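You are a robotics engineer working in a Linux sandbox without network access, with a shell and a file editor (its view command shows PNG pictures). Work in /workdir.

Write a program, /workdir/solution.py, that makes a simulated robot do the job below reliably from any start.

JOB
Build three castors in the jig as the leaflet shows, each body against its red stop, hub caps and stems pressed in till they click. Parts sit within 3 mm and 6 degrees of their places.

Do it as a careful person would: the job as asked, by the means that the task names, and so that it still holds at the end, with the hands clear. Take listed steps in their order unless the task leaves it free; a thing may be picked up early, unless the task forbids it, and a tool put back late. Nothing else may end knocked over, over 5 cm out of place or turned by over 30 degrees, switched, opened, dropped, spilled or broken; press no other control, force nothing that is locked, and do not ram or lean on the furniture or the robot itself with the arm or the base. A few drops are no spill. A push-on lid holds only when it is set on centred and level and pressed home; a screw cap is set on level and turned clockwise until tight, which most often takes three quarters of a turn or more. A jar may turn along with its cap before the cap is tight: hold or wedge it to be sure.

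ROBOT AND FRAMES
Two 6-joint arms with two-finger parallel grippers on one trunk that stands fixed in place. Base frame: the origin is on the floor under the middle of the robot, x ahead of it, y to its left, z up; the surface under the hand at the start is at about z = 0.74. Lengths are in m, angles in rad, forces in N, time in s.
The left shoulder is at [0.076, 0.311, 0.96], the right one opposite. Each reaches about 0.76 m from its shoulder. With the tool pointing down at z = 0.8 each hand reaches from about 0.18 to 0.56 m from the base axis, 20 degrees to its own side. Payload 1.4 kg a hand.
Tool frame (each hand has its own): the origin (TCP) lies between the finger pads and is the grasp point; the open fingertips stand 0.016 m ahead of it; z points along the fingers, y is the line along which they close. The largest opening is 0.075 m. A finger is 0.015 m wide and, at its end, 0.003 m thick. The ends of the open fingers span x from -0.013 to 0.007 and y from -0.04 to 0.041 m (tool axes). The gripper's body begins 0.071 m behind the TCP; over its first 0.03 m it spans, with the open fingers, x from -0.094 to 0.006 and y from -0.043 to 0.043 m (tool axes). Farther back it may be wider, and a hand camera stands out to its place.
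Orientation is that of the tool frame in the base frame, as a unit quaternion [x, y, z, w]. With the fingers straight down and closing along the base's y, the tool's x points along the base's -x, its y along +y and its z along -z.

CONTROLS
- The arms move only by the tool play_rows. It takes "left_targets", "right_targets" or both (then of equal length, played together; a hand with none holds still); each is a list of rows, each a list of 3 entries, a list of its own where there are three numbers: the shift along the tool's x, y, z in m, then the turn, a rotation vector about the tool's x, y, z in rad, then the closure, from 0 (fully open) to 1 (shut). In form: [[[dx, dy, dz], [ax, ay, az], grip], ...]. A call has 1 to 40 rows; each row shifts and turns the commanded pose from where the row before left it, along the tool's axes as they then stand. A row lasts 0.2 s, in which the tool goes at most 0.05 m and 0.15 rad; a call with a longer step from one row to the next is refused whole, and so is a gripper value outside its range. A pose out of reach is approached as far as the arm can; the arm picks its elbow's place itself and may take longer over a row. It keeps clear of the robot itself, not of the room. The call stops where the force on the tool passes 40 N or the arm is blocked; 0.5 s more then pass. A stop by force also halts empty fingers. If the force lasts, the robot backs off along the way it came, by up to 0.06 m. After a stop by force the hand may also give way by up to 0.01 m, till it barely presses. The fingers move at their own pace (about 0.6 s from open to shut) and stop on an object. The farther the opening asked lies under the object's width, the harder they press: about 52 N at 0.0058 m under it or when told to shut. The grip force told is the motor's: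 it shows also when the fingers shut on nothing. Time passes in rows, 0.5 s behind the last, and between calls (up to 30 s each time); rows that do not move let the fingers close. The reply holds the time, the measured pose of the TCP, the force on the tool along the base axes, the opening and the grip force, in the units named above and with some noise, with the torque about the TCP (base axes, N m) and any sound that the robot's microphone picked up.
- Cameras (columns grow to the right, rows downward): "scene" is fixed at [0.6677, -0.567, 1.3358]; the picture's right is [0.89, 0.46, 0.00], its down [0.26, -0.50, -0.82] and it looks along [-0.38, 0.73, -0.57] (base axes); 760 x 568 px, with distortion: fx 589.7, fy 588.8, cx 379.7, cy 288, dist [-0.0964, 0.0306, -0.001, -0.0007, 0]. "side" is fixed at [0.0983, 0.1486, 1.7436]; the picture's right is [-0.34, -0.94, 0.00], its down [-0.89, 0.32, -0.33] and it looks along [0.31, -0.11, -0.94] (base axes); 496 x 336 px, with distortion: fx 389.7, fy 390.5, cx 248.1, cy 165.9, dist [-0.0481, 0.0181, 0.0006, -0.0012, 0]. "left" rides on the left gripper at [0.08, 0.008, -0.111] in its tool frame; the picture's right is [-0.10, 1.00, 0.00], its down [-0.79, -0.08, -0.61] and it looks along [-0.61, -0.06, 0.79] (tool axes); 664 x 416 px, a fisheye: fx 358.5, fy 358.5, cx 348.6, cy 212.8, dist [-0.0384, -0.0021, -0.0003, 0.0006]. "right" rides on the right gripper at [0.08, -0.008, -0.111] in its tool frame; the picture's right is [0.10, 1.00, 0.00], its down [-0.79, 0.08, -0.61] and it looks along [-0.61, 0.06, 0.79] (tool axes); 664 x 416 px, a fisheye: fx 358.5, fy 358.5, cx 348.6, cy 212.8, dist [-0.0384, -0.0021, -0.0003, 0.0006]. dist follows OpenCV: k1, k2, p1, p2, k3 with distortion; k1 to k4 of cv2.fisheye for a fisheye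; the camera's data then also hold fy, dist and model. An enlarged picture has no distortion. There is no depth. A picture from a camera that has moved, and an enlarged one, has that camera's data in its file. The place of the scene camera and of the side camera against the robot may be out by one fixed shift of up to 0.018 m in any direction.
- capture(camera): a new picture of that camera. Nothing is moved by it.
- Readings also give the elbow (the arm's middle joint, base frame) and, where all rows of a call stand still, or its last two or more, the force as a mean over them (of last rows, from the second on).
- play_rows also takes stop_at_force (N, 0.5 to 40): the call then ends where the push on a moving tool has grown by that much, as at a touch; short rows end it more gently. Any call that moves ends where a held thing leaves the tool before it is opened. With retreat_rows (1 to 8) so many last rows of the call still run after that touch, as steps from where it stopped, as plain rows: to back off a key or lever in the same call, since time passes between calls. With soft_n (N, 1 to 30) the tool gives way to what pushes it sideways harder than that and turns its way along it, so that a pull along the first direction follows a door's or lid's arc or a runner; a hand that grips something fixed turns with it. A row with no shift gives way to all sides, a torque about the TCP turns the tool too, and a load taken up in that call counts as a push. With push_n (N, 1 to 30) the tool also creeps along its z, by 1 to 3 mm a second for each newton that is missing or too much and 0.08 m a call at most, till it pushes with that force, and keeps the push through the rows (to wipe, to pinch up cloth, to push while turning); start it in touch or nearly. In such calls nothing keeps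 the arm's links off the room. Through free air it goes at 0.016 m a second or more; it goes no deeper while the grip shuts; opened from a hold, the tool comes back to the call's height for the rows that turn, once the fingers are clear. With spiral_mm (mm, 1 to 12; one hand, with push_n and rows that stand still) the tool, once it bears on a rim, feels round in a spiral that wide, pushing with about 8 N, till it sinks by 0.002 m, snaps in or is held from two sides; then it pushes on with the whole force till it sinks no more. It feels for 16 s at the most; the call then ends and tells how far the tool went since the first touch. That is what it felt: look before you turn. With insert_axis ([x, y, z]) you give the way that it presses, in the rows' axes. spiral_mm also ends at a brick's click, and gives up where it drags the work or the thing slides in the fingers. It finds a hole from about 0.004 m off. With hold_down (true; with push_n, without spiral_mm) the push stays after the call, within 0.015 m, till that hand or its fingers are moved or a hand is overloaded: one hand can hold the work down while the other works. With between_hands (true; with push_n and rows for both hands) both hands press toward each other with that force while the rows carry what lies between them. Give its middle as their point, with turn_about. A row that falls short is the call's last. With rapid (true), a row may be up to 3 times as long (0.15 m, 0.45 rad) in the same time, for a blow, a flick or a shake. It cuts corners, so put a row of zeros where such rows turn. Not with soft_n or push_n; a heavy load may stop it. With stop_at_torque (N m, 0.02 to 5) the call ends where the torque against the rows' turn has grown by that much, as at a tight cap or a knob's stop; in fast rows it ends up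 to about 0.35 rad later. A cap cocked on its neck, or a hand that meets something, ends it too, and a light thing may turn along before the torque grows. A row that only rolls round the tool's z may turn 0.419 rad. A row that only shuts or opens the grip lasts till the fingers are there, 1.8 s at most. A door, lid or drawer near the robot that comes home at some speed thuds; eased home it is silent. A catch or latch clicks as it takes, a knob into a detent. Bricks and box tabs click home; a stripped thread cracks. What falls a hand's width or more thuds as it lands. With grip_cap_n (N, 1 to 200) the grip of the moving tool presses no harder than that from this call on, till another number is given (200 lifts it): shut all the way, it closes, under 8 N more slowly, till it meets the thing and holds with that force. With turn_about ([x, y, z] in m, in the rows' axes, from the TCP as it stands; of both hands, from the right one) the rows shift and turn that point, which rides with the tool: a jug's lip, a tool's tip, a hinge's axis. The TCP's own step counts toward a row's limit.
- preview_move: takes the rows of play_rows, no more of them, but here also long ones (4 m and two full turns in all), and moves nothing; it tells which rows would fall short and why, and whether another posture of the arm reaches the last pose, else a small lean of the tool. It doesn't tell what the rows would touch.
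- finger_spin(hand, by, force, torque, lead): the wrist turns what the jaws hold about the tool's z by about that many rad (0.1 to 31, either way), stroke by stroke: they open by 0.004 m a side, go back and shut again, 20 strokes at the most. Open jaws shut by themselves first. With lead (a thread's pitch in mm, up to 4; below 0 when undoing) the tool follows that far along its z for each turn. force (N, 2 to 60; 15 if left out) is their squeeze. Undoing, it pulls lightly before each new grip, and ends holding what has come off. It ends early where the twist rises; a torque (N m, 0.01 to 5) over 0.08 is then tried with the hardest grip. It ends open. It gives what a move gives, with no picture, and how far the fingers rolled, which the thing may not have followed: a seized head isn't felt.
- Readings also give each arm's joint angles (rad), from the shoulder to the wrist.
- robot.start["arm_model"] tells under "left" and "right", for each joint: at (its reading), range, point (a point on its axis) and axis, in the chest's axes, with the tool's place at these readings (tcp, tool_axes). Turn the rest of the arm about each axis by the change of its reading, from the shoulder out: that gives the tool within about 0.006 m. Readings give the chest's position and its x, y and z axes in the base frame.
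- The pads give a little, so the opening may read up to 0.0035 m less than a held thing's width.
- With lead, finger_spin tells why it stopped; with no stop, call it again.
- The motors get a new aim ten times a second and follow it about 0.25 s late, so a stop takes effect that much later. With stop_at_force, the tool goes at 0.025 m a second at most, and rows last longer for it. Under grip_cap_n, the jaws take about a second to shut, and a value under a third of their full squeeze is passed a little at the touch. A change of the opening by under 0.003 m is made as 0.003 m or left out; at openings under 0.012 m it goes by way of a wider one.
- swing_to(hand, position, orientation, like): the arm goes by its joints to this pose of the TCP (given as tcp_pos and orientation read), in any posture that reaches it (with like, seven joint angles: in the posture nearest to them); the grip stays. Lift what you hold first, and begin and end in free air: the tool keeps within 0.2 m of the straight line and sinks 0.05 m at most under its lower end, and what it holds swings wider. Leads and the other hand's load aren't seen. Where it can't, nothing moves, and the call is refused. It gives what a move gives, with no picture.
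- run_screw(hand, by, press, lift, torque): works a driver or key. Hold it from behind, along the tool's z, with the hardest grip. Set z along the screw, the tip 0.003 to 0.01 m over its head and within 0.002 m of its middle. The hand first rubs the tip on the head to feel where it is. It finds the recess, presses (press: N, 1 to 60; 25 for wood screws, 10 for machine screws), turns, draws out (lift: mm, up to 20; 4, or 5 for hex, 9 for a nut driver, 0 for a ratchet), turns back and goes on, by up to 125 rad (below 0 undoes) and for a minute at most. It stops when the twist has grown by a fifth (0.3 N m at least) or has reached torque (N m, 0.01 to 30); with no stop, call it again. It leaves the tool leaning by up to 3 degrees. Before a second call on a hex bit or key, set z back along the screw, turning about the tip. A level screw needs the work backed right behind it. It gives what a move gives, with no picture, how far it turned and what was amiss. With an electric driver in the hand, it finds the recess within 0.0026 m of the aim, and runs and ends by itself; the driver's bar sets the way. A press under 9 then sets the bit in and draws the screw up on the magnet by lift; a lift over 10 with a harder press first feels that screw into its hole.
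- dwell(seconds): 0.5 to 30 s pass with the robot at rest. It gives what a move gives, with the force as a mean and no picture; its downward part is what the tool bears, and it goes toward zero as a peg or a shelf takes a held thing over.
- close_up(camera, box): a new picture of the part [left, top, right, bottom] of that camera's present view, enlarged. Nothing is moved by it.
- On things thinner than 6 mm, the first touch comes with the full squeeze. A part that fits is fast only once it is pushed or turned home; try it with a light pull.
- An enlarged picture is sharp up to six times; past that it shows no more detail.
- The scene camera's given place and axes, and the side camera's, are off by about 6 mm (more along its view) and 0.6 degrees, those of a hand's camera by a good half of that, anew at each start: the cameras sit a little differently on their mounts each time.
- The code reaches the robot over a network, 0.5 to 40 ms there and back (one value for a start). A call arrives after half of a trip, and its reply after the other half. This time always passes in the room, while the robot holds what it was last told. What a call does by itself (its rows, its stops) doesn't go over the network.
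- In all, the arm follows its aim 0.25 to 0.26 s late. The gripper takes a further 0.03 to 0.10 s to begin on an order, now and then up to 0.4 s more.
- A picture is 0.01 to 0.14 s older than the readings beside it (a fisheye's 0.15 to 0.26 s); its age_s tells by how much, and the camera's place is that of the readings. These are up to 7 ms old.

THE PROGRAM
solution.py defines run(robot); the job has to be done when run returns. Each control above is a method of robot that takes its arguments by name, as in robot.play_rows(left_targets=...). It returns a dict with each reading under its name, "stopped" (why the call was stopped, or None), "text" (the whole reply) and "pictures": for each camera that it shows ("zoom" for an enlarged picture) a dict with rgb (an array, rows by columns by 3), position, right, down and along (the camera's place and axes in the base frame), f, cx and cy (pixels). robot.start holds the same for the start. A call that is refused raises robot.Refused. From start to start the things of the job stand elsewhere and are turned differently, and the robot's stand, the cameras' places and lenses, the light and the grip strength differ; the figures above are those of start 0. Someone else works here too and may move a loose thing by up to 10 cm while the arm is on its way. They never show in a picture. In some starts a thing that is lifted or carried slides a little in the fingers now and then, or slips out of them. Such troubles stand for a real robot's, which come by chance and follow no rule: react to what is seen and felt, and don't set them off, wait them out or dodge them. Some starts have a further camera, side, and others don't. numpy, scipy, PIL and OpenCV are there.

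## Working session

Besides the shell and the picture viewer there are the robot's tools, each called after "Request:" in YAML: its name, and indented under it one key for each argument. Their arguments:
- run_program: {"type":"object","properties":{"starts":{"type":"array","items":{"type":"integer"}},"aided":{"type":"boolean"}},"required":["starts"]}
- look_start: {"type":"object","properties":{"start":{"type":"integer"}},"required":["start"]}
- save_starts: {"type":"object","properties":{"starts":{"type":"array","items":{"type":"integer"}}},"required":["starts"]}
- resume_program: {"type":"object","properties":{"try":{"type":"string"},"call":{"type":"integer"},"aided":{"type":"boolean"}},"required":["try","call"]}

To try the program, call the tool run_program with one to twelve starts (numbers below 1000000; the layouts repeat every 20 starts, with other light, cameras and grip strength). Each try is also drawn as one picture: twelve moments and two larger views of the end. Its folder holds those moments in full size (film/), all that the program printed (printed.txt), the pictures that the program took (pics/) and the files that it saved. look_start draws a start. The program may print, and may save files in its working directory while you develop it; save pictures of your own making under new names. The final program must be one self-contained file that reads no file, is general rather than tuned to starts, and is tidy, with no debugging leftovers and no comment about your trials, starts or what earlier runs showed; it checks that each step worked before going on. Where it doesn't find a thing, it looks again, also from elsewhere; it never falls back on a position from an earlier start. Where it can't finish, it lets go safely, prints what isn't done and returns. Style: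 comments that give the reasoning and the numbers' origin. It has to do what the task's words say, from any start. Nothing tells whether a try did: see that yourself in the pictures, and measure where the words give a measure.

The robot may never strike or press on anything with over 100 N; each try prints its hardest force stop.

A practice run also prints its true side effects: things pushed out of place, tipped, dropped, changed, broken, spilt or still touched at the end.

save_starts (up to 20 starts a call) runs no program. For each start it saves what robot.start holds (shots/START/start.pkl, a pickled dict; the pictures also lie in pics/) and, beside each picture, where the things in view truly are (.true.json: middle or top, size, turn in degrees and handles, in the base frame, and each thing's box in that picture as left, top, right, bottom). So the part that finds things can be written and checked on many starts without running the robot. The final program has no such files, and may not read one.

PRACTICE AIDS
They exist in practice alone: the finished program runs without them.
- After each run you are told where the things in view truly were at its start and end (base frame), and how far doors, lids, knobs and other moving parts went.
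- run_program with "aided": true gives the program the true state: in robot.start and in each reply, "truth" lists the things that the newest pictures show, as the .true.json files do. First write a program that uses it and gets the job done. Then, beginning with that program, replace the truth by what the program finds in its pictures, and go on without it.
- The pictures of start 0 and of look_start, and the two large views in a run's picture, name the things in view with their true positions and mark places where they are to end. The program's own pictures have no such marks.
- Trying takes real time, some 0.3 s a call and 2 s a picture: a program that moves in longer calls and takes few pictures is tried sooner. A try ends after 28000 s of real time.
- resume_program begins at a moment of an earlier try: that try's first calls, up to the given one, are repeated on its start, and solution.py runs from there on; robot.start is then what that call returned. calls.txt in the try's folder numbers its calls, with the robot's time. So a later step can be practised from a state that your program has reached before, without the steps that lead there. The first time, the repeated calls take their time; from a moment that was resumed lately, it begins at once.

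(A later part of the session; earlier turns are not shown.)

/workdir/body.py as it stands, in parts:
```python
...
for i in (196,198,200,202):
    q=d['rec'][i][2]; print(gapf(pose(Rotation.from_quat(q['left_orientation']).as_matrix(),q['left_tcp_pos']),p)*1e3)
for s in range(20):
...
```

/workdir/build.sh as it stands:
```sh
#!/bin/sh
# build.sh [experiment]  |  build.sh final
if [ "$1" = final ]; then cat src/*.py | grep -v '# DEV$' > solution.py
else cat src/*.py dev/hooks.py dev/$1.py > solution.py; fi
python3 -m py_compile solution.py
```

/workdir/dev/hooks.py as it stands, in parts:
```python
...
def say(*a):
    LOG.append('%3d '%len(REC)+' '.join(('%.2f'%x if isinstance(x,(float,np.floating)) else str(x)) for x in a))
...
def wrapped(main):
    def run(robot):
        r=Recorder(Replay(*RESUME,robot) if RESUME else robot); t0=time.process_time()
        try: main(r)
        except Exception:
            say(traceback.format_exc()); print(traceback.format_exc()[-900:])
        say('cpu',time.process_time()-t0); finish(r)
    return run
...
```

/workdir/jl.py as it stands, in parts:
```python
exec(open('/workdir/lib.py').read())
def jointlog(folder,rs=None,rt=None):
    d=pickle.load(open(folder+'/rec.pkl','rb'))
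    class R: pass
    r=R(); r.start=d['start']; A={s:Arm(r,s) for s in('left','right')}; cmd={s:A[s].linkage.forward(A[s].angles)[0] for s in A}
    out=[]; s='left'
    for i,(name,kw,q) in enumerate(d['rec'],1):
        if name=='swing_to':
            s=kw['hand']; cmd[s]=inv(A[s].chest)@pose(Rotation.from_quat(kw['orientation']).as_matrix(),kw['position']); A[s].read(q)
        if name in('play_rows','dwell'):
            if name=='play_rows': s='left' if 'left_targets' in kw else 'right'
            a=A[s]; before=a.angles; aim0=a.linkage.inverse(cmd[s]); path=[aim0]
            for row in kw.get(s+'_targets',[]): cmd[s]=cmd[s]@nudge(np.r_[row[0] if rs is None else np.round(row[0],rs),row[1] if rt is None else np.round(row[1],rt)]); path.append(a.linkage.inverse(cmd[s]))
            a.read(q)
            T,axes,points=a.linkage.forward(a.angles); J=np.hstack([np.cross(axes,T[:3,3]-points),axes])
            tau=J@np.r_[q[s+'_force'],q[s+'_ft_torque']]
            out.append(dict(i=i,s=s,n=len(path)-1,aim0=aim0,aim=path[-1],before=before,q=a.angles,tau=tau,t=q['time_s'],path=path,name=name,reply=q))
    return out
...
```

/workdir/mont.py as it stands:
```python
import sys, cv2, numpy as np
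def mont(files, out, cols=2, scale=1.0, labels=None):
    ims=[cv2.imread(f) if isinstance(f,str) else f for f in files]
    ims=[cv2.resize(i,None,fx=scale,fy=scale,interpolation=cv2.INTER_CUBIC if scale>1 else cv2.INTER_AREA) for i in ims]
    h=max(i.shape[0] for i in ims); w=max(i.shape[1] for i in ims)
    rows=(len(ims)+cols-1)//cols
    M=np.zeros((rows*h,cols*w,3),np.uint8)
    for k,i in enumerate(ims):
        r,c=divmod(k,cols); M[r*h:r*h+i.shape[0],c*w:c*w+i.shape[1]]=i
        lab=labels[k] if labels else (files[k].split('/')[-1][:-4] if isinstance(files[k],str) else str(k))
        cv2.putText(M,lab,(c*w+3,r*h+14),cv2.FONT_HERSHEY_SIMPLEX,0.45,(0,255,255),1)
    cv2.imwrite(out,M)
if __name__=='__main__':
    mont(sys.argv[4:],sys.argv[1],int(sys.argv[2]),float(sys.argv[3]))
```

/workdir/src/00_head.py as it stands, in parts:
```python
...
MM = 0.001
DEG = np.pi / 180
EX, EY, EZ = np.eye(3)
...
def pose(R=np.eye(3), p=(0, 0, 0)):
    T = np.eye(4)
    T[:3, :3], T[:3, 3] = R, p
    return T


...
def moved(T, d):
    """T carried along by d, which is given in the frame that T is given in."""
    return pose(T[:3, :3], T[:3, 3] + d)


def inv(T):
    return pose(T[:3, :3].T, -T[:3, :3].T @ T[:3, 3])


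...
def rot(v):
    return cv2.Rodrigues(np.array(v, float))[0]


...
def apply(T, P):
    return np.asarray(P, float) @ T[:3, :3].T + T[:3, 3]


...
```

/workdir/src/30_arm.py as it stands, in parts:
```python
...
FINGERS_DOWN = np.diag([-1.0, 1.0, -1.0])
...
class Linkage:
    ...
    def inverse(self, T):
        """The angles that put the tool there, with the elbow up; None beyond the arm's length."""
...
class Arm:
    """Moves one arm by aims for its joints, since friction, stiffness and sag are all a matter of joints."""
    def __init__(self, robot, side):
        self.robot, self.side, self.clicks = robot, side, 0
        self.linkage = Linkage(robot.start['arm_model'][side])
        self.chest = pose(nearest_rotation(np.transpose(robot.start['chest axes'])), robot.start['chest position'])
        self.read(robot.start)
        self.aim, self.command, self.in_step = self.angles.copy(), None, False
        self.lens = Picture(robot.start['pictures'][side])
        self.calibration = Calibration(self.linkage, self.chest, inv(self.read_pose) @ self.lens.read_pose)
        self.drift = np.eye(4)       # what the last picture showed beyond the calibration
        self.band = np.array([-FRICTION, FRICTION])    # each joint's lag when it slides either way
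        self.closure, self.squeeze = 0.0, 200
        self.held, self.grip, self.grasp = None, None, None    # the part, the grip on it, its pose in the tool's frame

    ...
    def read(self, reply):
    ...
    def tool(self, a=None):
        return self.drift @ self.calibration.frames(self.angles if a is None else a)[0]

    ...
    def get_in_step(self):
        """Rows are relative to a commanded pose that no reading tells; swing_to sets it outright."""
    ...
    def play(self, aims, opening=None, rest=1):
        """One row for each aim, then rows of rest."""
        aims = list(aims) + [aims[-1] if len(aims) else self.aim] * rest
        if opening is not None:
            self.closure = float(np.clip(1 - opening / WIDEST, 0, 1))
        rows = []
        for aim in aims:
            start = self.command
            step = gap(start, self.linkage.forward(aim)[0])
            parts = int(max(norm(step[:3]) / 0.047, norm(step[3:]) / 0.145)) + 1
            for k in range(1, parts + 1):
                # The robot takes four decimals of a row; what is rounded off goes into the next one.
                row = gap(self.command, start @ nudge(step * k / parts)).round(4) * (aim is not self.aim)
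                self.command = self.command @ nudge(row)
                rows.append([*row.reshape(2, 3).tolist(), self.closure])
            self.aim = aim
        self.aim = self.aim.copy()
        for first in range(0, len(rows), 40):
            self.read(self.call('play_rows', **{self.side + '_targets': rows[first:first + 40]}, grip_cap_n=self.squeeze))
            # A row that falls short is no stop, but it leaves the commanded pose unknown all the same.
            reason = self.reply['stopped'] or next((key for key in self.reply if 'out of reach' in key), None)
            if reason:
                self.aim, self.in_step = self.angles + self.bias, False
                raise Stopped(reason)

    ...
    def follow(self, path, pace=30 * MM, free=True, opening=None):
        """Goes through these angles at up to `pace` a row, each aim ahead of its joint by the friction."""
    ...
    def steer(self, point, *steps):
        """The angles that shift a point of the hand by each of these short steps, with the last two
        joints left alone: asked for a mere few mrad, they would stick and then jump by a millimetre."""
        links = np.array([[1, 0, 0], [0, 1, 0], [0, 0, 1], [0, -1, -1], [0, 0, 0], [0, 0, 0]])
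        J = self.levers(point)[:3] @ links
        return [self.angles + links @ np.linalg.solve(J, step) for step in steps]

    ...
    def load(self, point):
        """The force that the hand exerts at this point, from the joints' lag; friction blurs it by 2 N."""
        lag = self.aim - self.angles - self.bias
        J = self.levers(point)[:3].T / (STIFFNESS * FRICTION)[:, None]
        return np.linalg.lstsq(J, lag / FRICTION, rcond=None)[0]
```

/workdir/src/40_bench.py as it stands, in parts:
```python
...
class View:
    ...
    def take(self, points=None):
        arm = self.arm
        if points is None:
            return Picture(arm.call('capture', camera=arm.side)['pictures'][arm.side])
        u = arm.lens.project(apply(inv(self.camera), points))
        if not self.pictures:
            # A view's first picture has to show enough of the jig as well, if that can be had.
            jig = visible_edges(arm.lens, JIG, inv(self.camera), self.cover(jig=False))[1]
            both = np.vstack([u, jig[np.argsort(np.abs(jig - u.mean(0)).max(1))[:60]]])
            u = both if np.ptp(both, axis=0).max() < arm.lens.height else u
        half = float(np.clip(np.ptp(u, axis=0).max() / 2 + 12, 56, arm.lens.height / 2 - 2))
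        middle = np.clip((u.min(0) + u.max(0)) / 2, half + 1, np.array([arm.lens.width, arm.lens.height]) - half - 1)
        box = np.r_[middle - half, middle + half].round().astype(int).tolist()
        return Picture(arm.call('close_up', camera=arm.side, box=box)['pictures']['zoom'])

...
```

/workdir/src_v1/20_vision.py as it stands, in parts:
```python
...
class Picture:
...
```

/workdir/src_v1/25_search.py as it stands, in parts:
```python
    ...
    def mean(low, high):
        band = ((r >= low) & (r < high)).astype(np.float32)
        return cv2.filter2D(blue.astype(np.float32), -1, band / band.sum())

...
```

View /workdir/tmp/ov.png

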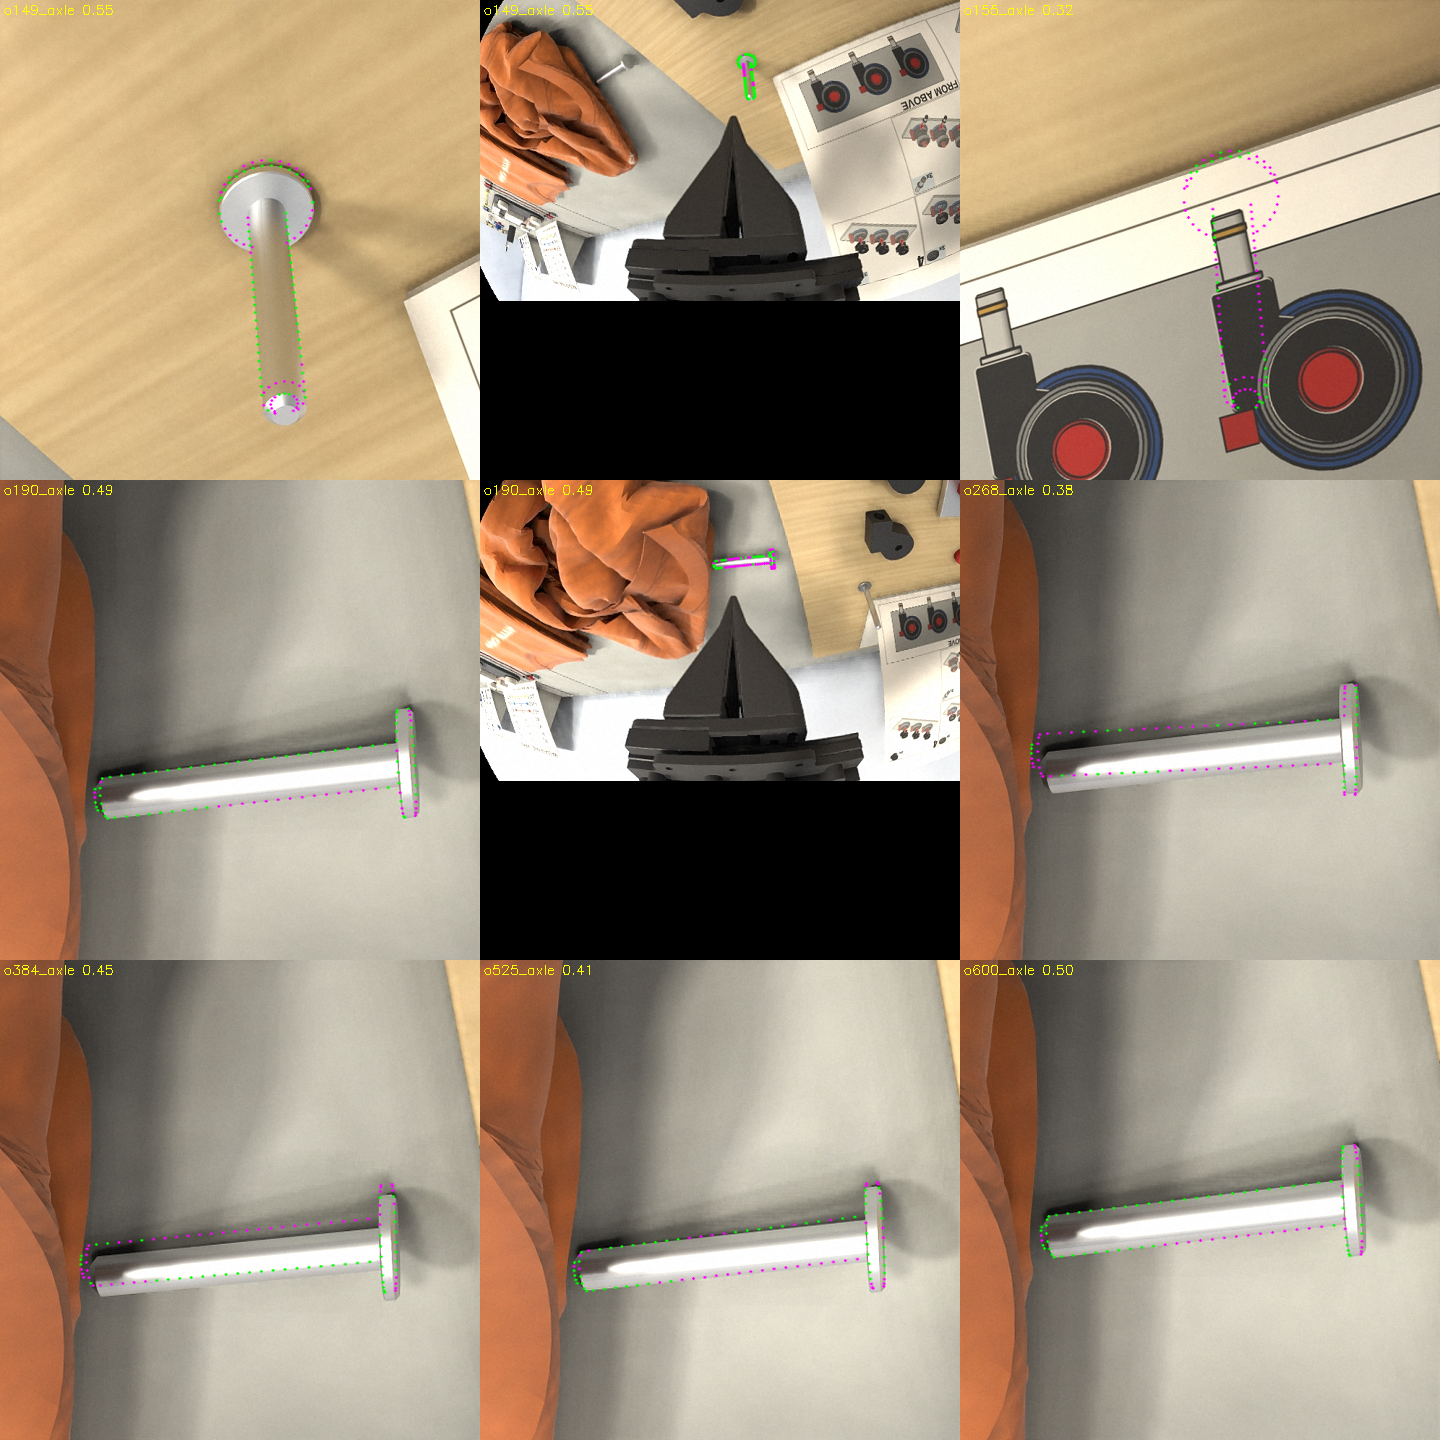

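```bash
cd /workdir && cat lib.py | head -50; ls runs | tr '\n' ' '; for r in 022_start25 022_start29 025_start22; do echo $r; grep -A0 ' held ' runs/$r/log.txt | awk '{print}' | cut -c1-120 | awk -v last=-100 '{ if ($1-last>8) print; last=$1 }'; done
```

```text
import glob,pickle,json,time,sys
for _f in sorted(glob.glob('/workdir/src/*.py')): exec(compile(open(_f).read(),_f,'exec'))
from mont import mont
np.set_printoptions(suppress=True,linewidth=200,precision=3)
def overlay(pic,items,scale=1):
    im=cv2.resize(np.clip(pic.rgb[:,:,::-1],0,255).astype(np.uint8),None,fx=scale,fy=scale,interpolation=cv2.INTER_CUBIC)
    for shape,T,cover in items:
        P,u,n,k,g=visible_edges(pic,shape,T,cover)
        if len(P)==0: continue
        o,m=edge_candidates(pic,u,n,k,2.5); b=Fit.agreement(o,m,1.0)
        for p,q in zip(u,b): cv2.circle(im,(int(((p[0]+.5)*scale-.5)*16),int(((p[1]+.5)*scale-.5)*16)),12,(0,255,0) if q>.4 else (255,0,255),-1,cv2.LINE_AA,4)
    return im
def loadpic(path):
    d=json.load(open(path[:-4]+'.json')); d['rgb']=cv2.imread(path)[:,:,::-1].copy(); return Picture(d)
def wire(im,pic,solid,T,col=(0,255,255),scale=1):
    for p in pic.project(apply(T,solid.points)): cv2.circle(im,(int(p[0]*scale),int(p[1]*scale)),1,col,-1)
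002_start0 003_start0 004_start0 005_start0 006_start0 006_start14 006_start5 007_start0 008_start0 009_start0 010_start0 011_start0 012_start0 013_start0 014_start0 015_start0 016_start0 017_start0 018_start0 019_start0 020_start0 021_start21 021_start22 021_start25 021_start29 021_start34 021_start36 022_start25 022_start29 023_start29 024_start22 025_start22 025_start29 022_start25
 72    held o210_axle n 128 share 0.73 moved [ 0.79 -0.14  1.06] [0.42 0.1  0.03]
 74    held o212_axle n 78 share 0.87 moved [-0.13  0.06  0.27] [-0.2  -0.18  0.  ]
 76    held o214_axle n 78 share 0.88 moved [ 0.   -0.01 -0.03] [0.01 0.05 0.  ]
 78    held o216_axle n 78 share 0.88 moved [-0.03  0.06  0.15] [-0.03 -0.04  0.01]
 80    held o218_axle n 78 share 0.86 moved [ 0.03 -0.11 -0.18] [-0.    0.08 -0.01]
 84    held o220_axle n 78 share 0.86 moved [-0.12  0.09  0.05] [ 0.09  0.1  -0.  ]
 88    held o222_axle n 78 share 0.85 moved [-0.01  0.02  0.04] [-0.    0.03  0.01]
 90    held o224_axle n 78 share 0.86 moved [-0.02 -0.03 -0.03] [-0.02  0.01 -0.01]
 92    held o226_axle n 78 share 0.88 moved [-0.07  0.06  0.16] [-0.07 -0.06  0.01]
 94    held o228_axle n 78 share 0.86 moved [ 0.1  -0.06 -0.18] [0.08 0.1  0.  ]
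 96    held o230_axle n 78 share 0.86 moved [-0.03 -0.02  0.05] [-0.04 -0.   -0.  ]
115    held o247_axle n 130 share 0.79 moved [ 0.93 -1.22  1.89] [-0.5 -0.3 -0. ]
117    held o249_axle n 80 share 0.88 moved [ 0.05 -0.06 -0.18] [ 0.14  0.04 -0.  ]
136    held o264_axle n 103 share 0.48 moved [ 1.22 -0.14  5.37] [-0.09 -2.8  -0.03]
156    held o277_axle n 148 share 0.79 moved [ 0.04  0.17 -0.74] [ 0.22 -0.53 -0.01]
158    held o279_axle n 83 share 0.70 moved [0.   0.04 0.15] [-0.06  1.16  0.04]
160    held o281_axle n 82 share 0.65 moved [-0.38  0.03  0.22] [ 0.08  1.49 -0.03]
162    held o283_axle n 80 share 0.58 moved [-0.71  0.01  0.35] [ 0.09  2.32 -0.05]
164    held o285_axle n 66 share 0.63 moved [-1.84  0.03  0.43] [ 0.07  3.45 -0.04]
166    held o287_axle n 66 share 0.71 moved [0.28 0.   1.69] [ 0.19  3.76 -0.15]
170    held o290_axle n 128 share 0.54 moved [ 0.11  0.08 -1.61] [ 0.06 -3.79  0.08]
187    held o302_axle n 114 share 0.65 moved [-2.39  0.29 -0.01] [0.15 0.22 0.05]
207    held o315_axle n 148 share 0.79 moved [ 0.3   0.28 -0.53] [ 0.25 -0.71  0.03]
209    held o317_axle n 83 share 0.70 moved [0.03 0.02 0.28] [-0.04  1.29  0.02]
211    held o319_axle n 83 share 0.76 moved [ 0.16 -0.   -0.24] [-0.04 -1.8   0.02]
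213    held o321_axle n 82 share 0.81 moved [-0.16  0.01  0.03] [-0.01  0.13  0.01]
232    held o337_wheel n 265 share 0.60 moved [0.15 0.19 0.43] [ 0.01  0.1  -0.01]
234    held o340_wheel n 148 share 0.63 moved [-0.05  0.05  0.1 ] [ 0.1  -0.06 -0.  ]
254    held o356_wheel n 254 share 0.60 moved [0.19 0.31 2.05] [ 0.07 -0.3   0.  ]
256    held o359_wheel n 143 share 0.66 moved [-0.05  0.02  0.13] [-0.01 -0.05  0.  ]
274    held o373_wheel n 258 share 0.61 moved [0.46 0.27 0.63] [-0.17 -0.07  0.01]
276    held o376_wheel n 144 share 0.65 moved [-0.01  0.06  0.07] [ 0.02 -0.09  0.01]
296    held o392_body n 186 share 0.75 moved [-0.16  0.22  1.66] [0.13 0.34 0.01]
298    held o395_body n 120 share 0.75 moved [-0.13 -0.02  0.03] [ 0.03  0.19 -0.11]
300    held o397_body n 120 share 0.74 moved [-0.04 -0.01  0.12] [ 0.02 -0.04 -0.01]
320    held o413_body n 169 share 0.81 moved [ 1.85 -0.08  0.99] [ 0.62  0.46 -0.67]
322    held o416_body n 110 share 0.80 moved [-0.01  0.09  0.04] [ 0.01 -0.06  0.13]
324    held o418_body n 111 share 0.81 moved [-0.    0.03 -0.01] [-0.03 -0.01  0.07]
326    held o420_body n 111 share 0.81 moved [-0.   -0.01 -0.07] [-0.04  0.01  0.04]
348    held o439_body n 174 share 0.73 moved [ 0.24 -0.16  2.5 ] [ 0.67  0.62 -0.81]
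350    held o442_body n 113 share 0.79 moved [-0.12  0.06  0.06] [-0.05  0.04  0.12]
352    held o444_body n 113 share 0.78 moved [-0.03 -0.01 -0.  ] [-0.    0.06  0.03]
354    held o446_body n 113 share 0.76 moved [-0.   -0.   -0.04] [-0.06  0.04 -0.05]
356    held o448_body n 113 share 0.77 moved [-0.11  0.05  0.1 ] [-0.03 -0.04  0.06]
358    held o450_body n 113 share 0.76 moved [ 0.08  0.02 -0.05] [-0.03 -0.04  0.06]
378    held o466_wheel n 255 share 0.61 moved [-1.47 -0.83  1.24] [ 0.16 -0.01  0.03]
380    held o469_wheel n 112 share 0.66 moved [-0.06 -0.07  0.01] [-0.02  0.1   0.  ]
382    held o471_wheel n 112 share 0.66 moved [-0.01  0.03 -0.  ] [-0. -0. -0.]
402    held o490_wheel n 257 share 0.59 moved [1.58 0.85 1.25] [ 0.11 -0.25  0.  ]
404    held o493_wheel n 143 share 0.65 moved [ 0.04  0.   -0.  ] [-0.05 -0.09 -0.  ]
424    held o510_wheel n 253 share 0.53 moved [0.2  0.2  0.02] [-0.06  0.1   0.01]
426    held o513_wheel n 150 share 0.60 moved [-0.01 -0.02  0.08] [-0.08 -0.21  0.  ]
428    held o515_wheel n 101 share 0.57 moved [ 0.26  0.08 -0.13] [-0.01  0.03 -0.01]
448    held o535_cap n 78 share 0.61 moved [-0.13  0.09 -0.13] [-0.27  0.54 -0.  ]
450    held o538_cap n 41 share 0.64 moved [-0.45  0.04  0.21] [0.21 0.27 0.  ]
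452    held o540_cap n 41 share 0.63 moved [-0.13 -0.02  0.07] [ 0.02 -0.28  0.  ]
454    held o542_cap n 41 share 0.62 moved [0.06 0.02 0.06] [-0.03 -0.01 -0.  ]
456    held o544_cap n 41 share 0.63 moved [-0.    0.01 -0.02] [ 0.01 -0.21 -0.  ]
458    held o546_cap n 41 share 0.65 moved [-0.03 -0.02 -0.01] [-0.    0.15  0.  ]
484    held o564_cap n 82 share 0.66 moved [-0.58  0.29  0.74] [0.26 0.28 0.  ]
486    held o567_cap n 41 share 0.68 moved [-0.52  0.15  0.4 ] [-0.07 -0.08 -0.  ]
488    held o569_cap n 41 share 0.69 moved [-0.1   0.02  0.06] [-0.01  0.11 -0.  ]
513    held o586_cap n 74 share 0.78 moved [ 0.8  -0.02  2.07] [ 0.08 -0.28  0.  ]
515    held o589_cap n 37 share 0.82 moved [-0.51  0.16  0.38] [-0.06  0.12  0.01]
517    held o591_cap n 37 share 0.83 moved [-0.07 -0.    0.04] [-0.    0.09 -0.  ]
543    held o610_stem n 94 share 0.64 moved [-0.32  0.2   0.82] [ 0.1  -0.01  0.03]
545    held o613_stem n 60 share 0.82 moved [-0.29 -0.02 -0.75] [-0.02  0.14 -0.  ]
547    held o615_stem n 60 share 0.82 moved [-0.09  0.02 -0.21] [0.13 0.07 0.  ]
549    held o617_stem n 60 share 0.83 moved [0.03 0.02 0.06] [ 0.01 -0.04  0.  ]
551    held o619_stem n 60 share 0.82 moved [ 0.03 -0.01  0.08] [-0.08  0.01 -0.  ]
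589    held o649_stem n 93 share 0.68 moved [-0.5   0.14  0.64] [-0.59 -0.35  0.  ]
591    held o652_stem n 58 share 0.74 moved [-0.49  0.06 -1.28] [0.25 0.14 0.  ]
593    held o654_stem n 58 share 0.75 moved [-0.13  0.02 -0.31] [-0.05  0.01 -0.  ]
595    held o656_stem n 58 share 0.74 moved [-0.04 -0.   -0.1 ] [0.04 0.01 0.  ]
597    held o658_stem n 60 share 0.73 moved [-0.1   0.04 -0.29] [ 0.01  0.04 -0.  ]
599    held o660_stem n 60 share 0.72 moved [-0.1   0.   -0.21] [-0.04  0.    0.  ]
601    held o662_stem n 58 share 0.76 moved [ 0.05 -0.    0.16] [0.3  0.09 0.  ]
605    held o664_stem n 57 share 0.78 moved [ 0.16 -0.05  0.35] [-0.13  0.02  0.  ]
609    held o666_stem n 60 share 0.76 moved [-0.1   0.02 -0.25] [ 0.26 -0.08 -0.  ]
611    held o668_stem n 59 share 0.76 moved [0.05 0.03 0.09] [-0.02  0.02 -0.  ]
613    held o670_stem n 59 share 0.76 moved [-0.01  0.02 -0.  ] [-0.03  0.   -0.  ]
615    held o672_stem n 59 share 0.77 moved [-0.   -0.02 -0.02] [0.03 0.05 0.  ]
617    held o674_stem n 58 share 0.78 moved [ 0.02 -0.02  0.03] [-0.03 -0.02  0.  ]
619    held o676_stem n 59 share 0.74 moved [-0.1   0.01 -0.18] [ 0.05 -0.01 -0.  ]
623    held o678_stem n 60 share 0.77 moved [ 0.14 -0.01  0.3 ] [0.16 0.04 0.  ]
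627    held o680_stem n 60 share 0.78 moved [ 0.12 -0.03  0.31] [-0.02 -0.07  0.  ]
631    held o682_stem n 60 share 0.77 moved [-0.22  0.04 -0.63] [ 0.1   0.05 -0.  ]
635    held o684_stem n 61 share 0.76 moved [ 0.24 -0.01  0.72] [-0.15 -0.13  0.  ]
637    held o686_stem n 60 share 0.79 moved [-0.08 -0.02 -0.28] [0.16 0.02 0.  ]
679    held o719_stem n 96 share 0.63 moved [-1.13  0.27  1.1 ] [ 0.65 -0.4   0.04]
681    held o722_stem n 59 share 0.73 moved [-0.49 -0.01 -1.46] [-0.02  0.15  0.  ]
685    held o724_stem n 62 share 0.77 moved [-0.37 -0.01 -1.29] [-0.3  -2.43  0.02]
689    held o726_stem n 62 share 0.76 moved [-0.49  0.04 -1.18] [ 0.01  0.22 -0.  ]
691    held o728_stem n 62 share 0.76 moved [0.05 0.   0.1 ] [-0.1   0.14 -0.  ]
693    held o730_stem n 63 share 0.75 moved [0.04 0.01 0.16] [-0.04 -0.11 -0.  ]
695    held o732_stem n 63 share 0.77 moved [ 0.23 -0.01  0.53] [ 0.05 -0.1   0.  ]
699    held o734_stem n 34 share 0.69 moved [ 1.1  -0.07  2.62] [ 0.06 -0.01  0.  ]
703    held o736_stem n 61 share 0.75 moved [-0.45 -0.05 -1.24] [-0.09 -0.19  0.  ]
705    held o738_stem n 61 share 0.77 moved [-0.33  0.04 -0.7 ] [-0.08  0.07 -0.  ]
707    held o740_stem n 63 share 0.77 moved [-0.42  0.07 -0.83] [ 0.17  0.04 -0.  ]
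022_start29
 59    held o159_axle n 135 share 0.70 moved [-0.01  0.28  0.34] [-0.09 -0.02  0.04]
 61    held o161_axle n 81 share 0.91 moved [ 0.13 -0.16 -0.2 ] [ 0.05 -0.04 -0.  ]
 63    held o163_axle n 81 share 0.90 moved [ 0.02 -0.   -0.01] [ 0.01 -0.01  0.  ]
 86    held o182_axle n 134 share 0.72 moved [ 0.28 -0.12  2.29] [-0.41 -0.63  0.01]
 88    held o184_axle n 76 share 0.81 moved [-0.09  0.15  0.19] [0.12 0.19 0.01]
 90    held o186_axle n 76 share 0.82 moved [-0.01 -0.05 -0.05] [ 0.14  0.2  -0.01]
 92    held o188_axle n 76 share 0.82 moved [-0.22  0.22  0.12] [-0.14 -0.23  0.01]
 94    held o190_axle n 76 share 0.79 moved [ 0.2  -0.2  -0.13] [-0.01 -0.02 -0.  ]
 96    held o192_axle n 76 share 0.81 moved [0.02 0.02 0.02] [0.08 0.1  0.  ]
117    held o209_axle n 138 share 0.76 moved [ 0.6  -0.36  0.47] [-0.06 -0.17  0.  ]
119    held o211_axle n 77 share 0.83 moved [-0.07  0.08  0.11] [-0.33 -0.32  0.01]
121    held o213_axle n 77 share 0.84 moved [0.02 0.05 0.04] [0.12 0.1  0.  ]
123    held o215_axle n 77 share 0.84 moved [-0.09  0.01  0.  ] [-0.    0.12  0.  ]
140    held o230_wheel n 255 share 0.60 moved [1.11 0.3  1.64] [-0.03  0.01 -0.01]
142    held o233_wheel n 143 share 0.60 moved [-0.02  0.09  0.13] [ 0.11 -0.14  0.  ]
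162    held o251_wheel n 262 share 0.58 moved [0.33 0.14 3.18] [-0.13 -0.11  0.  ]
164    held o254_wheel n 147 share 0.63 moved [0.01 0.03 0.03] [ 0.03 -0.    0.  ]
184    held o271_wheel n 258 share 0.57 moved [0.1  0.05 3.45] [ 0.09 -0.43  0.  ]
186    held o274_wheel n 144 share 0.66 moved [-0.06  0.    0.11] [ 0.02 -0.01  0.  ]
025_start22
141    held o395_axle n 128 share 0.77 moved [ 0.23 -0.09  0.09] [-0.01  0.02  0.  ] [0.77 0.77 0.77]
143    held o397_axle n 78 share 0.89 moved [0.08 0.09 0.06] [ 0.06 -0.06  0.  ] [0.89 0.89 0.89]
162    held o412_axle n 141 share 0.74 moved [ 0.91 -0.39  3.08] [ 0.13  0.03 -0.07] [0.5  0.63 0.74]
164    held o414_axle n 84 share 0.87 moved [ 0.02 -0.    0.06] [-0.08 -0.1   0.  ] [0.87 0.87 0.87]
166    held o416_axle n 83 share 0.87 moved [-0.05  0.03  0.07] [-0.08 -0.06  0.  ] [0.87 0.87 0.87]
168    held o418_axle n 83 share 0.87 moved [-0.02  0.05  0.02] [0.06 0.09 0.  ] [0.87 0.87 0.87]
170    held o420_axle n 84 share 0.88 moved [ 0.02 -0.09 -0.08] [-0.04 -0.07 -0.  ] [0.88 0.88 0.88]
172    held o422_axle n 84 share 0.89 moved [0.01 0.03 0.01] [0.05 0.02 0.  ] [0.89 0.89 0.89]
174    held o424_axle n 85 share 0.88 moved [ 0.06 -0.03 -2.97] [-0.08 -0.03  0.01] [0.54 0.88 0.88]
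176    held o426_axle n 86 share 0.88 moved [-0.01 -0.05 -0.06] [-0.   -0.04 -0.  ] [0.88 0.88 0.88]
178    held o428_axle n 85 share 0.89 moved [0.01 0.02 0.03] [0.03 0.06 0.  ] [0.89 0.89 0.89]
180    held o430_axle n 85 share 0.89 moved [-0.08  0.07  0.09] [-0.02 -0.05  0.  ] [0.89 0.89 0.89]
182    held o432_axle n 85 share 0.89 moved [ 0.08 -0.09 -0.14] [ 0.05  0.04 -0.  ] [0.89 0.88 0.89]
184    held o434_axle n 85 share 0.90 moved [-0.02  0.01  0.02] [-0.03 -0.02  0.  ] [0.9 0.9 0.9]
440 STOPPED stopped in row 9 (left hand): the held thing left the tool; the commanded pose is now the measured one
468    held o877_wheel n 256 share 0.58 moved [0.19 0.28 0.94] [-0.37 -0.23  0.01] [0.58 0.58 0.53]
470    held o880_wheel n 144 share 0.65 moved [-0.11  0.01  0.23] [-0.04  0.01  0.  ] [0.65 0.65 0.65]
472    held o882_wheel n 143 share 0.65 moved [ 0.05 -0.01 -0.09] [-0.03 -0.03 -0.  ] [0.65 0.65 0.65]
474    held o884_wheel n 143 share 0.65 moved [-0.02  0.01  0.08] [ 0.02 -0.01  0.  ] [0.65 0.65 0.65]
494    held o900_wheel n 257 share 0.60 moved [0.12 0.44 1.38] [ 0.31 -0.2   0.  ] [0.6  0.61 0.52]
496    held o903_wheel n 143 share 0.65 moved [-0.09 -0.02  0.17] [ 0.04 -0.01  0.  ] [0.65 0.66 0.65]
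518    held o921_body n 218 share 0.72 moved [1.28 0.25 2.18] [ 1.08 -0.32 -0.43] [0.72 0.72 0.72]
520    held o924_body n 153 share 0.72 moved [-0.25  0.15  0.02] [0.09 0.16 0.23] [0.72 0.69 0.69]
522    held o926_body n 153 share 0.69 moved [-0.03 -0.04 -0.04] [-0.1   0.08 -0.09] [0.69 0.7  0.7 ]
524    held o928_body n 153 share 0.74 moved [ 0.03  0.01 -0.03] [-0.07 -0.05  0.09] [0.74 0.71 0.72]
526    held o930_body n 154 share 0.70 moved [-0.13 -0.03 -0.03] [-0.1   0.13 -0.07] [0.7  0.71 0.71]
528    held o932_body n 154 share 0.72 moved [-0.58 -0.05  0.07] [-0.15  0.7   0.03] [0.72 0.72 0.72]
550    held o951_body n 219 share 0.77 moved [-0.22 -0.1   0.57] [ 0.58  0.4  -0.77] [0.77 0.77 0.77]
552    held o954_body n 155 share 0.72 moved [-0.5   0.05  0.19] [-0.08  0.19 -0.01] [0.72 0.72 0.72]
554    held o956_body n 155 share 0.74 moved [-0.08 -0.01 -0.08] [-0.05  0.12  0.06] [0.74 0.74 0.74]
556    held o958_body n 155 share 0.72 moved [-0.07  0.02  0.07] [-0.06 -0.02  0.  ] [0.72 0.72 0.72]
574    held o975_wheel n 258 share 0.62 moved [-0.37  0.13 -2.66] [0.29 0.33 0.02] [0.2  0.62 0.54]
576    held o978_wheel n 113 share 0.66 moved [ 0.08  0.03 -0.09] [ 0.   -0.02 -0.  ] [0.66 0.67 0.61]
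578    held o980_wheel n 112 share 0.66 moved [ 0.04  0.01 -0.06] [-0.02 -0.   -0.  ] [0.66 0.66 0.6 ]
580    held o982_wheel n 112 share 0.66 moved [ 0.03  0.01 -0.01] [-0.01 -0.03  0.  ] [0.66 0.66 0.65]
600    held o1000_wheel n 258 share 0.60 moved [0.14 0.24 0.07] [-0.2   0.02  0.  ] [0.6 0.6 0.6]
602    held o1003_wheel n 144 share 0.66 moved [-0.02  0.03  0.06] [-0.06 -0.04  0.  ] [0.66 0.66 0.66]
604    held o1005_wheel n 144 share 0.66 moved [ 0.05 -0.02 -0.04] [-0.   -0.03 -0.  ] [0.66 0.66 0.66]
606    held o1007_wheel n 144 share 0.66 moved [-0.02 -0.03 -0.01] [-0.03  0.04  0.  ] [0.66 0.66 0.66]
608    held o1009_wheel n 144 share 0.68 moved [0.   0.03 0.02] [ 0.01 -0.02  0.  ] [0.68 0.68 0.68]
626    held o1027_cap n 78 share 0.59 moved [ 0.03  0.18 -0.01] [-0.04  0.29  0.  ] [0.59 0.59 0.59]
628    held o1030_cap n 39 share 0.65 moved [-0.09  0.03  0.08] [-0.01 -0.13  0.  ] [0.65 0.65 0.65]
630    held o1032_cap n 39 share 0.65 moved [-0.07  0.02  0.04] [-0.02 -0.03  0.  ] [0.65 0.65 0.65]
656    held o1051_stem n 97 share 0.69 moved [-1.06  0.3   3.4 ] [ 0.02 -0.46  0.05] [0.38 0.69 0.7 ]
660    held o1058_stem n 110 share 0.78 moved [ 0.09 -0.01  0.2 ] [-0.05 -0.09 -0.  ] [0.78 0.79 0.79]
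663    held o1062_stem n 106 share 0.78 moved [ 0.05 -0.03  0.07] [-0.01  0.02 -0.  ] [0.78 0.78 0.78]
666    held o1066_stem n 113 share 0.79 moved [-0.06  0.03 -0.1 ] [0.02 0.02 0.  ] [0.79 0.79 0.79]
669    held o1070_stem n 109 share 0.78 moved [ 0.02 -0.01  0.03] [ 0.03  0.03 -0.  ] [0.78 0.78 0.79]
672    held o1074_stem n 112 share 0.79 moved [-0.06  0.   -0.1 ] [-0.    0.03  0.  ] [0.79 0.78 0.78]
675    held o1078_stem n 112 share 0.79 moved [-0.01  0.   -0.02] [0. 0. 0.] [0.79 0.79 0.79]
678    held o1082_stem n 111 share 0.78 moved [-0.02  0.   -0.02] [0.01 0.03 0.  ] [0.78 0.79 0.79]
681    held o1086_stem n 122 share 0.77 moved [-0.03  0.01 -0.06] [ 0.01 -0.02  0.  ] [0.77 0.77 0.77]
684    held o1090_stem n 113 share 0.78 moved [-0.01  0.01 -0.01] [-0.01  0.02  0.  ] [0.78 0.78 0.78]
687    held o1094_stem n 111 share 0.78 moved [-0.07  0.   -0.11] [0.   0.01 0.  ] [0.78 0.78 0.79]
690    held o1098_stem n 110 share 0.79 moved [-0.02 -0.   -0.04] [-0.01  0.02  0.  ] [0.79 0.79 0.79]
693    held o1102_stem n 108 share 0.80 moved [ 0.16 -0.02  0.29] [ 0.02 -0.03 -0.  ] [0.8  0.81 0.81]
696    held o1105_stem n 95 share 0.58 moved [ 0.    0.06 -0.03] [0.   0.04 0.  ] [0.58 0.58 0.58]
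```

```bash
cd /workdir && cat > tmp/a2.py <<'E'
exec(open('/workdir/lib.py').read())
for run in ('022_start25','022_start29','025_start22','025_start29'):
    d=pickle.load(open('runs/%s/rec.pkl'%run,'rb')); rec=d['rec']
    if run=='022_start25':
        print([k for k in rec[100][2]], rec[100][0]); print([(n,list(q)) for n,k,q in rec if n=='close_up'][3])
    A=[];B=[];dt=[]
    for (n0,k0,q0),(n1,k1,q1),(n2,k2,q2) in zip(rec,rec[1:],rec[2:]):
        if n0=='play_rows' and n1 in('close_up','capture') and 'left_targets' in k0 and 'left_tcp_pos' in q1:
            A.append(np.subtract(q1['left_tcp_pos'],q0['left_tcp_pos'])*1e3); dt.append(q1['time_s']-q0['time_s'])
            if n2=='play_rows' and 'left_targets' in k2 and not np.any([r[0]+r[1] for r in k2['left_targets']]):
                B.append(np.subtract(q2['left_tcp_pos'],q1['left_tcp_pos'])*1e3)
    if A: print(run,len(A),np.mean(A,0),np.std(A,0),np.abs(A).max(0),'dt',np.mean(dt),'| later',len(B),np.mean(B,0),np.std(B,0))
E
python3 tmp/a2.py
```

```text
['stopped', 'text', 'taken', 'pictures'] capture
('close_up', ['stopped', 'text', '4.49 times; it has an f, cx and cy of its own', 'pictures'])
```

```bash
cd /workdir && cat > tmp/a2.py <<'E'
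exec(open('/workdir/lib.py').read())
for run in ('022_start25','022_start29','025_start22','025_start29'):
    d=pickle.load(open('runs/%s/rec.pkl'%run,'rb')); rec=d['rec']; s=d['start']
    def rp(q): return pose(Rotation.from_quat(q['left_orientation']).as_matrix(),q['left_tcp_pos'])
    M=inv(rp(s))@Picture(s['pictures']['left']).read_pose
    A=[];B=[];C=[]
    for (n0,k0,q0),(n1,k1,q1),(n2,k2,q2) in zip(rec,rec[1:],rec[2:]):
        if n0=='play_rows' and n1 in('close_up','capture') and 'left_targets' in k0 and k1['camera']=='left':
            p=list(q1['pictures'].values())[0]; cam=np.array(p['position'])
            A.append((cam-(rp(q0)@M)[:3,3])*1e3)
            if n2=='play_rows' and 'left_targets' in k2 and not np.any([r[0]+r[1] for r in k2['left_targets']]):
                B.append(((rp(q2)@M)[:3,3]-cam)*1e3); C.append(np.subtract(q2['left_tcp_pos'],q0['left_tcp_pos'])*1e3)
    print(run,len(A),np.mean(A,0),np.std(A,0),np.abs(A).max(0),'| later',len(B),np.mean(B,0),np.std(B,0),'tcp',np.mean(C,0),np.std(C,0))
print(rec[49][2]['text'], {k:v for k,v in list(rec[49][2]['pictures'].values())[0].items()})
E
python3 tmp/a2.py
```

```text
022_start25 216 [0.377 0.126 0.294] [0.445 0.284 0.222] [1.379 1.116 1.183] | later 24 [-0.515 -0.079 -0.937] [0.74  0.508 0.476] tcp [-0.388  0.158 -0.796] [0.729 0.527 0.703]
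022_start29 257 [0.366 0.137 0.028] [0.284 0.295 0.226] [0.988 1.02  0.744] | later 35 [-0.487 -0.077 -0.968] [0.506 0.579 0.804] tcp [-0.111  0.18  -0.883] [0.546 0.753 0.753]
025_start22 219 [ 0.389 -0.04   0.31 ] [0.268 0.393 0.233] [1.12  0.937 1.075] | later 11 [-0.711  0.215 -0.908] [0.555 0.558 0.8  ] tcp [-0.391  0.118 -0.855] [0.479 0.434 0.872]
025_start29 29 [ 0.372 -0.078  0.109] [0.245 0.241 0.308] [0.714 0.569 0.721] | later 1 [-0.295  0.312 -0.937] [0. 0. 0.] tcp [ 0.  -0.3 -0.3] [0. 0. 0.]
4.49 times; it has an f, cx and cy of its own {'position': array([ 0.242, -0.008,  0.919]), 'right': array([0.91 , 0.408, 0.075]), 'down': array([ 0.159, -0.51 ,  0.845]), 'along': array([ 0.383, -0.757, -0.529]), 'f': 1608.5, 'cx': 422.4, 'cy': 893.8, 'age_s': 0.199, 'index': 50}
```

```bash
cd /workdir && cat > dev/x9.py <<'E'
def main(robot):
    arm=Arm(robot,'left'); arm.get_in_step(); rng=np.random.default_rng(0); out=[]
    for p,tilt in(((0.40,0.15,-0.08),20),((0.52,0.42,-0.10),20)):
        T=pose(rot(-EY*tilt*DEG)@FINGERS_DOWN,p); a=arm.linkage.inverse(T)
        arm.follow([arm.linkage.inverse(moved(T,EZ*0.04))]); arm.follow([a],4*MM)
        for k in range(14):
            pt=arm.tool()[:3,3]; way=np.r_[rng.normal(size=2)*1.5*MM,0]+(apply(arm.chest,T[:3,3])-pt)
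            path=arm.steer(pt,way+EZ*8*MM,way); arm.follow(path,4*MM)
            row=[arm.tool()[:3,3]-pt-way]; qs=[arm.angles-path[-1]]
            for j in range(4):
                if k%2: arm.play([],rest=1)
                else: arm.read(robot.dwell(seconds=0.7))
                row.append(arm.tool()[:3,3]-pt-way); qs.append(arm.angles-path[-1])
            say(k%2,*[r*1e3 for r in row],'|',qs[0]*1e3,(qs[-1]-qs[0])*1e3)
        say(arm.band*1e3)
run=wrapped(main)
E
./build.sh x9
```

```text
(no output)
```

Request:
run_program:
  starts: [22]

```text
start 22: the program ran to its end; ended at 196 s after 145 calls; force stops 0; side effects: none; picture: runs/026_start22/film.png
truly, at the start (base frame, m): castor axle middle [0.299, -0.09, 0.78], turned -139.0 degrees; castor wheel middle [0.279, 0.486, 0.757], turned -90.0 degrees; castor wheel middle [0.269, 0.346, 0.757], turned 102.0 degrees; castor body middle [0.289, 0.009, 0.758], turned -90.0 degrees; castor axle middle [0.566, -0.013, 0.78], turned 178.0 degrees; castor wheel middle [0.578, 0.517, 0.757], turned 125.0 degrees; castor wheel middle [0.359, 0.406, 0.757], turned -90.0 degrees; castor body middle [0.379, 0.009, 0.758], turned -90.0 degrees; castor axle middle [0.473, -0.149, 0.747], turned 1.0 degrees; castor wheel middle [0.412, 0.511, 0.757], turned 96.0 degrees; castor wheel middle [0.439, 0.406, 0.757], turned -90.0 degrees; castor body middle [0.469, 0.009, 0.758], turned -90.0 degrees; hub cap middle [0.529, 0.261, 0.755], turned -90.0 degrees; castor stem middle [0.521, 0.476, 0.766], turned -90.0 degrees; hub cap middle [0.529, 0.201, 0.755], turned -90.0 degrees; castor stem middle [0.521, 0.421, 0.766], turned -90.0 degrees
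truly, at the end (base frame, m): castor axle middle [0.299, -0.09, 0.78], turned -139.0 degrees; castor wheel middle [0.279, 0.486, 0.757], turned -90.0 degrees; castor wheel middle [0.269, 0.346, 0.757], turned 102.0 degrees; castor body middle [0.289, 0.009, 0.758], turned -90.0 degrees; castor axle middle [0.566, -0.013, 0.78], turned 178.0 degrees; castor wheel middle [0.578, 0.517, 0.757], turned 125.0 degrees; castor wheel middle [0.359, 0.406, 0.757], turned -90.0 degrees; castor body middle [0.379, 0.009, 0.758], turned -90.0 degrees; castor axle middle [0.473, -0.149, 0.747], turned 1.0 degrees; castor wheel middle [0.412, 0.511, 0.757], turned 96.0 degrees; castor wheel middle [0.439, 0.406, 0.757], turned -90.0 degrees; castor body middle [0.469, 0.009, 0.758], turned -90.0 degrees; hub cap middle [0.529, 0.261, 0.755], turned -90.0 degrees; castor stem middle [0.521, 0.476, 0.766], turned -90.0 degrees; hub cap middle [0.529, 0.201, 0.755], turned -90.0 degrees; castor stem middle [0.521, 0.421, 0.766], turned -90.0 degrees
```

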